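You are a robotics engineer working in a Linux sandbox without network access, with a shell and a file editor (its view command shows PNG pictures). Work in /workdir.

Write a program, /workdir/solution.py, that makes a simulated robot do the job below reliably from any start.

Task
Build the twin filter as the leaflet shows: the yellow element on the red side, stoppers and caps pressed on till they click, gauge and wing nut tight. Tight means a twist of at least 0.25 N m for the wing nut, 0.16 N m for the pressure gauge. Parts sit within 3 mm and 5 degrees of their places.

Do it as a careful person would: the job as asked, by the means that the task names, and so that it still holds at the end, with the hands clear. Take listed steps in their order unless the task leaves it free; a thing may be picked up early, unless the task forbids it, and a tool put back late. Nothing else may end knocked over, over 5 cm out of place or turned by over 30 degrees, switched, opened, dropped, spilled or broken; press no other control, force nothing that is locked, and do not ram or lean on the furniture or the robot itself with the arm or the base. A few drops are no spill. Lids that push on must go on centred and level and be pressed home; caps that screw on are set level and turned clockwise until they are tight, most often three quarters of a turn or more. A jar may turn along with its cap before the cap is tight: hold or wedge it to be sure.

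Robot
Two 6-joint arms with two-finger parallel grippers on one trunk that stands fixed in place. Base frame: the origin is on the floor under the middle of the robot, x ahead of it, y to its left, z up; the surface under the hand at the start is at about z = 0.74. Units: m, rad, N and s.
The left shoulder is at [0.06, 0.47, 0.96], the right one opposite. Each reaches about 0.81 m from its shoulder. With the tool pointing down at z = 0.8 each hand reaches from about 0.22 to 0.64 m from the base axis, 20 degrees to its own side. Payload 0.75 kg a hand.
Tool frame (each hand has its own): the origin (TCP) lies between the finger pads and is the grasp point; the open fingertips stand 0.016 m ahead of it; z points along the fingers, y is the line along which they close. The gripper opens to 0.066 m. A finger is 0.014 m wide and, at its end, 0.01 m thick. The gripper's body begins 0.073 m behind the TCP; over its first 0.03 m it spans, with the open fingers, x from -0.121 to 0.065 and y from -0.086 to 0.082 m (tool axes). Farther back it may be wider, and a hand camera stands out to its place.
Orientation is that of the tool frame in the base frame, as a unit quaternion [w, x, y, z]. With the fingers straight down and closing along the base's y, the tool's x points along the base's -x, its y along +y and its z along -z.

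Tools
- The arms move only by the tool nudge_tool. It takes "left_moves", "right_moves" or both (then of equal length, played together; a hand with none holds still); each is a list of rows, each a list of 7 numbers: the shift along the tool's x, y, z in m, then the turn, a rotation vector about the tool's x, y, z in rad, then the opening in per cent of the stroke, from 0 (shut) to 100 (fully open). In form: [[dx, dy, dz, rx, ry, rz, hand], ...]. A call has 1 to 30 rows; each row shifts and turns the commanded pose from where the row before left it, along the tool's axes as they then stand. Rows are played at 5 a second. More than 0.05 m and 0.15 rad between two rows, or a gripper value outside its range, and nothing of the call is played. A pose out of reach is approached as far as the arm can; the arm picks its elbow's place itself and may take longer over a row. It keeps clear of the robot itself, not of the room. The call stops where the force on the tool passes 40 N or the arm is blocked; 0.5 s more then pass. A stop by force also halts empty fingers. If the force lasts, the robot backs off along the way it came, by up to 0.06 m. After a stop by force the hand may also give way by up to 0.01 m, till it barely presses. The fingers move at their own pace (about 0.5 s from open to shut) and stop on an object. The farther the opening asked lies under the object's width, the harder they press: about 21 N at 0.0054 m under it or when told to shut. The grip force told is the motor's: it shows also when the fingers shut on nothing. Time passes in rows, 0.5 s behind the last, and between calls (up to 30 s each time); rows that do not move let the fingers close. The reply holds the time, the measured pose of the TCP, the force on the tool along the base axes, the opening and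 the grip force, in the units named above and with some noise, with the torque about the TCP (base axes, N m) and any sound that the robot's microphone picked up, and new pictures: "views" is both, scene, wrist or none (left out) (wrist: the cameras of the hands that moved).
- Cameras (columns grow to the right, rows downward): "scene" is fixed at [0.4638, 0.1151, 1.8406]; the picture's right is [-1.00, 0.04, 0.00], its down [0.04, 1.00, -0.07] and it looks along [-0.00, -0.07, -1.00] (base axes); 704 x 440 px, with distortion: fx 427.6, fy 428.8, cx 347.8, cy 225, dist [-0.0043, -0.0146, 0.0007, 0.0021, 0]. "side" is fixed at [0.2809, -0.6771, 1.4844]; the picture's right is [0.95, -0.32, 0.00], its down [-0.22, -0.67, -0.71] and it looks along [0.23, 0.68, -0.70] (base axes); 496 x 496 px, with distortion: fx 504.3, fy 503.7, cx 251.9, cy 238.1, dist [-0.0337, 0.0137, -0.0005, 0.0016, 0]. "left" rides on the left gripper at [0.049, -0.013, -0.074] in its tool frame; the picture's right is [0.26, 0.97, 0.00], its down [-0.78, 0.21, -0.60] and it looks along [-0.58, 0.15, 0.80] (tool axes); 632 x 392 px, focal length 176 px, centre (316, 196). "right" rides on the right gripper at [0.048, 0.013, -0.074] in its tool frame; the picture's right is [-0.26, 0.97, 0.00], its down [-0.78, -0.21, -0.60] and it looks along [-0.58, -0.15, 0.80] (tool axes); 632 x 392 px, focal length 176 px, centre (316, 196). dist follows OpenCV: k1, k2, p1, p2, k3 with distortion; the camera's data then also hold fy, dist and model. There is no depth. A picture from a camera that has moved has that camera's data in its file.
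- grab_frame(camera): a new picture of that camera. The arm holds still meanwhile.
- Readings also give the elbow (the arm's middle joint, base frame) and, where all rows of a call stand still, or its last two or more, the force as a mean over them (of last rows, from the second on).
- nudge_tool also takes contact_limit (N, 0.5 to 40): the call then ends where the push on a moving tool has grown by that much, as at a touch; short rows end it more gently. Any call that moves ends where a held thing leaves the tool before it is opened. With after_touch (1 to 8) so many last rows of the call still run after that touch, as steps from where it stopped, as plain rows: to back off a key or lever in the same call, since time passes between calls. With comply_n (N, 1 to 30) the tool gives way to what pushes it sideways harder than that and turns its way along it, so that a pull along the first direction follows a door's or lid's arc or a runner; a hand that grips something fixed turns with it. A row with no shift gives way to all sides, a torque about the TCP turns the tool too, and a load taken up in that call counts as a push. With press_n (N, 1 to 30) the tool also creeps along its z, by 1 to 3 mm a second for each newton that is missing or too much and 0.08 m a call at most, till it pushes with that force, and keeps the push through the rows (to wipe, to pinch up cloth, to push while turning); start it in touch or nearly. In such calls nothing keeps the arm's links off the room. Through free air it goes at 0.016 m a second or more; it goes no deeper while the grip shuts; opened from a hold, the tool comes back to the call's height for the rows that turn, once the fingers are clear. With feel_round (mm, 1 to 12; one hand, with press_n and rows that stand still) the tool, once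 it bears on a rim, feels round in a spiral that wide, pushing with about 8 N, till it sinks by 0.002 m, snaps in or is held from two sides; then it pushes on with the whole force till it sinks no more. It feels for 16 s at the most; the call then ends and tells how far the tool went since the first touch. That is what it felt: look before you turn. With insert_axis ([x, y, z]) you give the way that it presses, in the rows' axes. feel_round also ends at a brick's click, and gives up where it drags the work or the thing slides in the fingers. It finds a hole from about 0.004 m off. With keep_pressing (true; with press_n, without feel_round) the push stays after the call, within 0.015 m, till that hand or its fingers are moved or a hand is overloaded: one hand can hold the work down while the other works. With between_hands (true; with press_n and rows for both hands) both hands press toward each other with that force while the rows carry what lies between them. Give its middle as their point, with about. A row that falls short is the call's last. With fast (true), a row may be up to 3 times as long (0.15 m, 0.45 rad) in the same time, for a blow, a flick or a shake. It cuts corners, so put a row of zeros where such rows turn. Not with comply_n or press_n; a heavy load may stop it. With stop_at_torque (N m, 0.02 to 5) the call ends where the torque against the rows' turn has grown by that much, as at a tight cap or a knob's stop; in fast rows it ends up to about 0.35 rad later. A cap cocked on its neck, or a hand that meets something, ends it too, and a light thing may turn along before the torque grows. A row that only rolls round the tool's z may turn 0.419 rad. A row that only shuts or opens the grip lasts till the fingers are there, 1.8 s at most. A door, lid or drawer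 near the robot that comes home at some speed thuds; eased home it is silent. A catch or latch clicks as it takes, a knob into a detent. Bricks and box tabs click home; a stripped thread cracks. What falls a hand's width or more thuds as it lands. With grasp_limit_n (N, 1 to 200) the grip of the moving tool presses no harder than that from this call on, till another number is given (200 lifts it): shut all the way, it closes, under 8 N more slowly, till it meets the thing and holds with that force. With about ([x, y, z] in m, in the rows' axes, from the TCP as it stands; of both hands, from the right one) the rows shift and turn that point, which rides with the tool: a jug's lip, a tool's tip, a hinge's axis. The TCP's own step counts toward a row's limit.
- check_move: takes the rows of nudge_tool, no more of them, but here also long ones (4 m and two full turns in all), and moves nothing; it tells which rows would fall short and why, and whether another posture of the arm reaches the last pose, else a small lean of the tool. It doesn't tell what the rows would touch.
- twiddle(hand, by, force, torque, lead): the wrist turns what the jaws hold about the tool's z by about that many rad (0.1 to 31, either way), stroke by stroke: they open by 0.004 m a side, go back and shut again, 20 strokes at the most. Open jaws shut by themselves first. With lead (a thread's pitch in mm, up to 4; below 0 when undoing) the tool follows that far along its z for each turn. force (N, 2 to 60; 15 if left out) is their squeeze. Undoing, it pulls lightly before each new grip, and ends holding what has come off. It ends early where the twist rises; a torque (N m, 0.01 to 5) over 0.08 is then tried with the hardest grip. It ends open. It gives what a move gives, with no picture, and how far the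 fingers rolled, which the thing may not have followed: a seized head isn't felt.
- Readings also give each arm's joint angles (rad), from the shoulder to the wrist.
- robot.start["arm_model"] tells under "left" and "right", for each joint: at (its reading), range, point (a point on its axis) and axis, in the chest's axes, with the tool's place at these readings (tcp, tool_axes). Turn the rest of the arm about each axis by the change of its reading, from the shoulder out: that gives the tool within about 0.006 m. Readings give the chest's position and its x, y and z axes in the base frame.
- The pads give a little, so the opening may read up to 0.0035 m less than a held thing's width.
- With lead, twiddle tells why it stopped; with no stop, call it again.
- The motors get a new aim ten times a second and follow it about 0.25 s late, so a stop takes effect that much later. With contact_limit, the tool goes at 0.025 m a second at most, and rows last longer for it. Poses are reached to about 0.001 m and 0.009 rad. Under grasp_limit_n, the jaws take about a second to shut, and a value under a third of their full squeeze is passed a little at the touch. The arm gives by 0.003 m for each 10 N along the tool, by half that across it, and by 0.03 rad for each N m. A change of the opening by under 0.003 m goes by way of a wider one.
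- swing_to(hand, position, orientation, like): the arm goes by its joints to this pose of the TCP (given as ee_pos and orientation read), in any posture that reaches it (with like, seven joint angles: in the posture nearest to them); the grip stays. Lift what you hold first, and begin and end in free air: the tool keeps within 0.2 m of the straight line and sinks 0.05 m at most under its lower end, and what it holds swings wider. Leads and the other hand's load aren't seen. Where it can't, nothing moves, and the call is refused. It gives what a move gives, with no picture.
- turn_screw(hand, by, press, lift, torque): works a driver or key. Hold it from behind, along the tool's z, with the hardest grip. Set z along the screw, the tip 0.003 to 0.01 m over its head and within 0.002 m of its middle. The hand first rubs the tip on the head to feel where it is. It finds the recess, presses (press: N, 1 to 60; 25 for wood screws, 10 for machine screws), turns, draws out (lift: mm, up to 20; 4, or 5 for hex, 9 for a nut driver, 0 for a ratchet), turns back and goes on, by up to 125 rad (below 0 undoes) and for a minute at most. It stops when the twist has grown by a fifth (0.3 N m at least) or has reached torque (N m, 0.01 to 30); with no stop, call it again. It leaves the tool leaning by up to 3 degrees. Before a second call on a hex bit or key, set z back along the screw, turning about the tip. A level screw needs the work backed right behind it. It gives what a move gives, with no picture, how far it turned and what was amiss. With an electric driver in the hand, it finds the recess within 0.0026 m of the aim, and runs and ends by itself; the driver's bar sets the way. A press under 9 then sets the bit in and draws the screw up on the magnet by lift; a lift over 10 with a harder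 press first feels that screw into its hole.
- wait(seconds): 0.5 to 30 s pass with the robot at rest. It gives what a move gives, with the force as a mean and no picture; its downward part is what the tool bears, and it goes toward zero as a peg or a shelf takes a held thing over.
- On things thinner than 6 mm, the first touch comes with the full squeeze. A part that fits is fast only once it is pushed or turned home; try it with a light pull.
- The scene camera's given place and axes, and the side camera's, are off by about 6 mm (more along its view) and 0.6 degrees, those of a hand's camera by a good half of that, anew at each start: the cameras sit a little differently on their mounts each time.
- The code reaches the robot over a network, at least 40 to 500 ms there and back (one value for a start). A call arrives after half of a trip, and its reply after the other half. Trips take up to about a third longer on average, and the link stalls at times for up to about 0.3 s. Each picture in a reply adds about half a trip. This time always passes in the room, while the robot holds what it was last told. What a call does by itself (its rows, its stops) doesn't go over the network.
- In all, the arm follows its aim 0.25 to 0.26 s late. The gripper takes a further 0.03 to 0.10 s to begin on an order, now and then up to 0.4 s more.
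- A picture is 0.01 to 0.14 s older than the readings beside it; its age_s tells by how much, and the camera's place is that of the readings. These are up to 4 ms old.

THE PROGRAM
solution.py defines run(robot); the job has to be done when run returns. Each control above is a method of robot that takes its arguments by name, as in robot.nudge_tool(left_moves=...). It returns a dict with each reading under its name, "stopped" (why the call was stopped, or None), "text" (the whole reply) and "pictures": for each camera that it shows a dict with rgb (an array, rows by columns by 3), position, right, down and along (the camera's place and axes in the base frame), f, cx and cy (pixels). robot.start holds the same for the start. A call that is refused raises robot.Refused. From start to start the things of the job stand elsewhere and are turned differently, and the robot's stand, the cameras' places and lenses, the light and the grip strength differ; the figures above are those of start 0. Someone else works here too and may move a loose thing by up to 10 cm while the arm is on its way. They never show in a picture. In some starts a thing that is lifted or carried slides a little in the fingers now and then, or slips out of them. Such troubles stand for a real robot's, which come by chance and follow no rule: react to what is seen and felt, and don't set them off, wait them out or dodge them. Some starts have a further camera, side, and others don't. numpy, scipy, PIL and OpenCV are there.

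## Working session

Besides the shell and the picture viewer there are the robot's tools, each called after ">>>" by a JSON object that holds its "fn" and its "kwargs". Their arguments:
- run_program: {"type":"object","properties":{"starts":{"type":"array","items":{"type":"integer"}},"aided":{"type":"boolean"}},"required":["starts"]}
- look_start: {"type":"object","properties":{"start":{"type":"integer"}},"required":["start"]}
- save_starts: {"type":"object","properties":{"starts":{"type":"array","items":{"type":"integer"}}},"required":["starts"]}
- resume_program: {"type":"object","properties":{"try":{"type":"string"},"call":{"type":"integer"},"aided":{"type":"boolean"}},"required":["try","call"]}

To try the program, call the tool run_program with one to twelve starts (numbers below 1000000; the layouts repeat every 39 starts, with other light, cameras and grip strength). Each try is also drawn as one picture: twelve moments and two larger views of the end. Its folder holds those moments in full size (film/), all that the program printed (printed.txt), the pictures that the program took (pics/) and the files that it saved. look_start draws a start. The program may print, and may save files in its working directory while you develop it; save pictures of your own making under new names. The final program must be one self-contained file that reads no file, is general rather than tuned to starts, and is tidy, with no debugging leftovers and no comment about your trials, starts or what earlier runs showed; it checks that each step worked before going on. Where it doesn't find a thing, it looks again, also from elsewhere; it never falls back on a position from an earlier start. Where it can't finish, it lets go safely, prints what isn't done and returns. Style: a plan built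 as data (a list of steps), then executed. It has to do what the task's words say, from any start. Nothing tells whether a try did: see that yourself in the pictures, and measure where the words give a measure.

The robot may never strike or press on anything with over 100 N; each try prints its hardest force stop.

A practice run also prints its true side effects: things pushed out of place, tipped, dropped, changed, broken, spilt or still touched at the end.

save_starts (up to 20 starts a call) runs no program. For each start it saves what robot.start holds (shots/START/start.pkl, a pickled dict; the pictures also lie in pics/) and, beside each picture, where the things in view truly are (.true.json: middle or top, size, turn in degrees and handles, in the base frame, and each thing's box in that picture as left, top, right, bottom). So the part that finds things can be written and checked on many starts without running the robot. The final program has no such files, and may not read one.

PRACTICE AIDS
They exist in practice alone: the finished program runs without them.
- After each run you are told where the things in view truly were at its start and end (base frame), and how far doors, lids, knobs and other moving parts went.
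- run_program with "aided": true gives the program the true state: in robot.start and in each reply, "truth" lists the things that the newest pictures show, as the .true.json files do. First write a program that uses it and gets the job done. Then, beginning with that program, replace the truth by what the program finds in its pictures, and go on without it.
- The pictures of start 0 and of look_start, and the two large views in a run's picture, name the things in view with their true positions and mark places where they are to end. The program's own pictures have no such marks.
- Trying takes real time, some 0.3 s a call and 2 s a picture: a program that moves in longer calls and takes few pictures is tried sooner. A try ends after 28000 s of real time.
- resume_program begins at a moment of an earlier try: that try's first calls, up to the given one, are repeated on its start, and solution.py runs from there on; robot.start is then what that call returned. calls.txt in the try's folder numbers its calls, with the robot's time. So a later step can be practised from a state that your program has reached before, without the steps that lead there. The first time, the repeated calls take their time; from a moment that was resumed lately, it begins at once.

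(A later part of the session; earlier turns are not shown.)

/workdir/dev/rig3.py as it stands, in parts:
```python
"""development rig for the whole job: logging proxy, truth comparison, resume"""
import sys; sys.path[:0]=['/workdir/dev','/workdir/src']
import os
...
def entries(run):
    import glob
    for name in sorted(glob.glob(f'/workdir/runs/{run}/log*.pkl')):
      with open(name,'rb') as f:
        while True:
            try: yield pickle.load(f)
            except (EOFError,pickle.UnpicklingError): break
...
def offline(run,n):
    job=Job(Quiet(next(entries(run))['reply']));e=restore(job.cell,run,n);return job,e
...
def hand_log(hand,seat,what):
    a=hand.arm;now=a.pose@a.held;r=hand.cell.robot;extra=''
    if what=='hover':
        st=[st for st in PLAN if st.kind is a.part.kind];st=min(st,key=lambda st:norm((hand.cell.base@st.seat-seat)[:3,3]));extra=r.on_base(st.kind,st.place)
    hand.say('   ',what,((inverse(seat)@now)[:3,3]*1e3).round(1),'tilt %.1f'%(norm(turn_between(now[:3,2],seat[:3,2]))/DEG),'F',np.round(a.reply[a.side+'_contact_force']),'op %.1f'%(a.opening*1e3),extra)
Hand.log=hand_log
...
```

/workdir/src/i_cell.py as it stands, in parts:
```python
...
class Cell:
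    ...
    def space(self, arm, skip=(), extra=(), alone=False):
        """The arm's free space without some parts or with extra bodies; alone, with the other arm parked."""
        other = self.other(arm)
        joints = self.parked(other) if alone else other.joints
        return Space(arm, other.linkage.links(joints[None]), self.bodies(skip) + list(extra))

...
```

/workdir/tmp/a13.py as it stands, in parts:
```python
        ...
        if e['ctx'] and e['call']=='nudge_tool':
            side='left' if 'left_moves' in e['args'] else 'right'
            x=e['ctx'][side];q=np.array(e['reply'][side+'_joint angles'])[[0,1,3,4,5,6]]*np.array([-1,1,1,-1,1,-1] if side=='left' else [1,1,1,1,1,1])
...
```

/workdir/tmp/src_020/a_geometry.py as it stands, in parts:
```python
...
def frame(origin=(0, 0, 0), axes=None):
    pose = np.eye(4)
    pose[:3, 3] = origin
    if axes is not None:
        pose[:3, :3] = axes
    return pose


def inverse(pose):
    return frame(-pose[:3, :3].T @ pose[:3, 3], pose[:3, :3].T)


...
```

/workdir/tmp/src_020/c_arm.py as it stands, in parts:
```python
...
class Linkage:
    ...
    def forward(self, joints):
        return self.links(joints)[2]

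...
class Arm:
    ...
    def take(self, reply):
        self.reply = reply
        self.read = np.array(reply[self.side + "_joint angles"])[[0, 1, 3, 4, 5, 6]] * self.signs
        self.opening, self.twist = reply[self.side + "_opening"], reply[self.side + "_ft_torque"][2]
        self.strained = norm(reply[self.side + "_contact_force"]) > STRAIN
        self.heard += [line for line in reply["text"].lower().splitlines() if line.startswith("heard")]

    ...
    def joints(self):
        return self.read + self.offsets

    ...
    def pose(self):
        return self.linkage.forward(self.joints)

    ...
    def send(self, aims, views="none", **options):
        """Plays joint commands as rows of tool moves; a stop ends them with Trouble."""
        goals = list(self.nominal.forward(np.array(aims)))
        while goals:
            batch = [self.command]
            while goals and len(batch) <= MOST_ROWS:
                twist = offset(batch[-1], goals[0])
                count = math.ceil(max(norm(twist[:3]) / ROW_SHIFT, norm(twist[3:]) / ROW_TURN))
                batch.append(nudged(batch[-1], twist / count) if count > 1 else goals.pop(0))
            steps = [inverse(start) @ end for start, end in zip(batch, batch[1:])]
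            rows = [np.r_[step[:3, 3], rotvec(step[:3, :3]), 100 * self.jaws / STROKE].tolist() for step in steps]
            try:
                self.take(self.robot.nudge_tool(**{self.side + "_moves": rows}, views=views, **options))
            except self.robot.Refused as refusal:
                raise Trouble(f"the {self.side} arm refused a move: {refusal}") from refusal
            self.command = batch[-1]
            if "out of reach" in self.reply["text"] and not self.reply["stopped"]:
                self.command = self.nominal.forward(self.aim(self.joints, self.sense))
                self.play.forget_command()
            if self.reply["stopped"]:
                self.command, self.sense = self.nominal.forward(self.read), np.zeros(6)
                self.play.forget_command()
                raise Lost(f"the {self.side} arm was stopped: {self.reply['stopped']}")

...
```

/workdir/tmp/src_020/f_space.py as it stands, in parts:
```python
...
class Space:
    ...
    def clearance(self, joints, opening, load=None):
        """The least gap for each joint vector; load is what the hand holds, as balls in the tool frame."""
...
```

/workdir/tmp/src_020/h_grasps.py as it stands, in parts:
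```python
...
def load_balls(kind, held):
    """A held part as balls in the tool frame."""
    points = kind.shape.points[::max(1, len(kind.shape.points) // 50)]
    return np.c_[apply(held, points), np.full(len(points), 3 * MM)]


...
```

```bash
cd /workdir/dev; cat > ../tmp/b9.py <<'E'
import sys; sys.path[:0]=['/workdir/dev']
from rig3 import *
run,a,b=sys.argv[1],int(sys.argv[2]),int(sys.argv[3])
np.set_printoptions(precision=2)
job,e=offline(run,a);c=job.cell
for e in entries(run):
    if a<=e['n']<=b and e['call']=='nudge_tool':
        side='left' if 'left_moves' in e['args'] else 'right';arm=c.arms[SIDES.index(side)];arm.take(e['reply']);x=e['ctx'][side]
        rows=np.array(e['args'][side+'_moves']);T=x['cmd'].copy();qs=[]
        for r in rows: T=T@frame(r[:3],rot(r[3:6]));qs.append(arm.nominal.inverse(T))
        load=load_balls(c.parts[x['part']].kind,x['held']) if x['part'] is not None and x['part']<len(c.parts) else None
        sp=c.space(arm)
        print(e['n'],side,len(rows),'q',arm.read,'pos',(arm.pose[:3,3]*1e3).round(),'F',e['reply'][side+'_contact_force'],'T',e['reply'][side+'_ft_torque'],'gap %.0f %.0f'%(sp.clearance(arm.joints[None],arm.opening,load)[0]*1e3,sp.clearance(arm.joints[None],arm.opening)[0]*1e3),e['reply']['stopped'] and 'STOP')
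        if e['reply']['stopped']:
            for q in qs[:9]: print('      cmd',q,(arm.nominal.forward(q)[:3,3]*1e3).round(),'gap %.0f'%(sp.clearance((q+arm.offsets)[None],arm.opening,load)[0]*1e3))
E
python ../tmp/b9.py 022_start51 915 923; python ../tmp/b9.py 022_start66 282 289; python pics.py 022_start51 916; cp ../tmp/c.png ../tmp/a.png;  python pics.py 022_start66 283
```

```text
915 left 3 q [-1.1   0.99  0.89  0.08  1.05  1.61] pos [349. -79. 789.] F [7.9, -16.8, -6.3] T [0.14, -0.02, 0.03] gap 6 19 None
916 left 1 q [-1.1   0.99  0.89  0.08  1.05  1.61] pos [349. -79. 789.] F [8.3, -14.7, -7.8] T [0.1, 0.02, 0.0] gap 6 19 None
917 left 29 q [-1.12  0.99  0.81  0.19  1.11  1.55] pos [361. -87. 819.] F [2.4, -4.9, -2.3] T [0.21, 0.02, 0.05] gap 27 38 STOP
      cmd [-1.12  0.93  0.87  0.09  1.05  1.61] [348. -84. 832.] gap 40
      cmd [-1.12  0.87  0.85  0.14  1.07  1.58] [355. -90. 875.] gap 40
      cmd [-1.13  0.82  0.83  0.18  1.09  1.56] [361. -94. 918.] gap 40
      cmd [-1.14  0.76  0.8   0.23  1.11  1.54] [366. -94. 963.] gap 40
      cmd [-1.14  0.71  0.78  0.28  1.12  1.51] [ 369.  -92. 1007.] gap 40
      cmd [-1.15  0.68  0.77  0.3   1.13  1.5 ] [ 370.  -90. 1030.] gap 40
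      cmd [-1.15  0.66  0.75  0.32  1.14  1.49] [ 371.  -88. 1052.] gap 40
      cmd [-1.16  0.63  0.75  0.35  1.15  1.47] [ 372.  -84. 1075.] gap 40
      cmd [-1.16  0.6   0.73  0.37  1.16  1.46] [ 372.  -80. 1097.] gap 40
918 left 2 q [-1.12  0.99  0.81  0.19  1.11  1.55] pos [362. -87. 819.] F [-2.3, 4.4, -1.9] T [0.04, 0.08, 0.03] gap 27 38 None
919 left 9 q [-1.13  0.92  0.77  0.18  1.19  1.58] pos [361. -90. 872.] F [-0.3, -0.7, -9.0] T [-0.16, -0.13, -0.03] gap 40 40 None
920 left 30 q [-0.98  0.92  0.74  0.11  1.28  1.74] pos [426. -36. 878.] F [-8.0, 12.2, -5.2] T [-0.09, -0.22, -0.01] gap 10 10 STOP
      cmd [-1.13  0.86  0.75  0.18  1.19  1.58] [359. -88. 914.] gap 40
      cmd [-1.08  0.83  0.74  0.16  1.23  1.64] [381. -73. 935.] gap 40
      cmd [-1.04  0.8   0.72  0.15  1.26  1.7 ] [402. -56. 957.] gap 40
      cmd [-0.99  0.77  0.7   0.13  1.29  1.76] [422. -38. 978.] gap 40
      cmd [-0.94  0.74  0.75  0.11  1.26  1.68] [442. -21. 980.] gap 40
      cmd [-0.89  0.72  0.78  0.09  1.24  1.61] [461.  -3. 987.] gap 40
      cmd [-0.85  0.69  0.8   0.07  1.22  1.54] [479.  16. 993.] gap 40
      cmd [-0.8   0.67  0.83  0.05  1.2   1.46] [497.  35. 999.] gap 40
      cmd [-0.75  0.64  0.86  0.04  1.18  1.39] [ 514.   56. 1006.] gap 40
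921 left 2 q [-0.98  0.92  0.73  0.11  1.28  1.74] pos [427. -37. 881.] F [-5.4, 6.7, -3.1] T [0.04, 0.09, -0.02] gap 12 12 None
922 left 9 q [-0.98  0.89  0.58  0.11  1.41  1.76] pos [426. -41. 941.] F [-10.3, 15.9, -7.1] T [-0.19, -0.16, 0.02] gap 40 40 None
923 left 30 q [ 0.03  0.62  1.3  -0.12  1.13  0.26] pos [588. 463. 867.] F [1.2, 0.2, -0.7] T [-0.04, -0.05, 0.02] gap 40 40 None
282 left 5 q [-0.84  1.    0.98  0.44  0.69 -0.3 ] pos [541.  28. 785.] F [-0.7, 0.0, -8.2] T [0.07, 0.08, 0.04] gap 6 18 None
283 left 1 q [-0.84  1.    0.98  0.44  0.69 -0.3 ] pos [541.  28. 785.] F [1.3, 0.2, -7.8] T [0.09, 0.02, 0.04] gap 6 18 None
284 left 29 q [-0.83  0.98  1.02  0.41  0.55 -0.32] pos [548.  16. 790.] F [-8.5, 11.1, -1.3] T [-0.2, 0.0, -0.04] gap 11 14 STOP
      cmd [-0.84  0.93  0.99  0.44  0.68 -0.31] [546.  12. 831.] gap 38
      cmd [-0.83  0.88  1.    0.43  0.6  -0.31] [553.  -1. 867.] gap 40
      cmd [-0.83  0.83  1.01  0.42  0.52 -0.32] [559. -13. 904.] gap 40
      cmd [-0.82  0.78  1.03  0.41  0.44 -0.32] [564. -22. 943.] gap 40
      cmd [-0.82  0.73  1.04  0.4   0.36 -0.33] [566. -28. 983.] gap 40
      cmd [-0.81  0.68  1.05  0.39  0.27 -0.33] [ 566.  -33. 1024.] gap 40
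      cmd [-0.81  0.63  1.07  0.38  0.19 -0.34] [ 564.  -34. 1066.] gap 40
      cmd [-0.8   0.59  1.08  0.37  0.11 -0.34] [ 560.  -34. 1109.] gap 40
      cmd [-0.75  0.57  1.1   0.38  0.16 -0.41] [ 582.   -4. 1099.] gap 40
285 left 2 q [-0.83  0.98  1.02  0.42  0.55 -0.32] pos [548.  17. 790.] F [3.4, -2.2, -1.7] T [0.16, 0.14, 0.08] gap 11 14 None
286 left 9 q [-0.83  0.97  1.03  0.4   0.58 -0.29] pos [545.  21. 792.] F [3.9, -5.0, -1.9] T [0.16, 0.17, 0.11] gap 14 16 STOP
      cmd [-0.83  0.95  1.02  0.42  0.54 -0.32] [548.   2. 816.] gap 28
      cmd [-0.83  0.92  1.02  0.42  0.54 -0.31] [552.  -2. 840.] gap 40
      cmd [-0.83  0.9   1.02  0.41  0.56 -0.3 ] [552.  -1. 848.] gap 40
      cmd [-0.83  0.89  1.02  0.4   0.57 -0.3 ] [552.  -1. 856.] gap 40
      cmd [-0.83  0.87  1.01  0.4   0.59 -0.29] [553.  -2. 868.] gap 40
      cmd [-0.83  0.86  1.01  0.39  0.6  -0.28] [553.  -1. 876.] gap 40
      cmd [-0.83  0.85  1.    0.38  0.62 -0.27] [553.  -1. 884.] gap 40
      cmd [-0.83  0.85  1.    0.38  0.62 -0.27] [553.  -1. 884.] gap 40
      cmd [-0.83  0.85  1.    0.38  0.62 -0.27] [553.  -1. 884.] gap 40
287 left 2 q [-0.83  0.97  1.03  0.4   0.58 -0.29] pos [545.  21. 792.] F [2.5, -3.9, -1.3] T [0.16, 0.13, 0.07] gap 15 16 None
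288 left 9 q [-0.83  0.87  1.02  0.37  0.64 -0.25] pos [548.  18. 851.] F [-1.4, 1.9, -8.4] T [-0.1, -0.17, -0.08] gap 38 38 None
289 left 29 q [ 0.22  0.72  1.54 -0.58  0.67  1.36] pos [594. 525. 782.] F [1.8, -0.3, -0.5] T [0.18, -0.14, 0.08] gap 12 24 None
ok
ok
```

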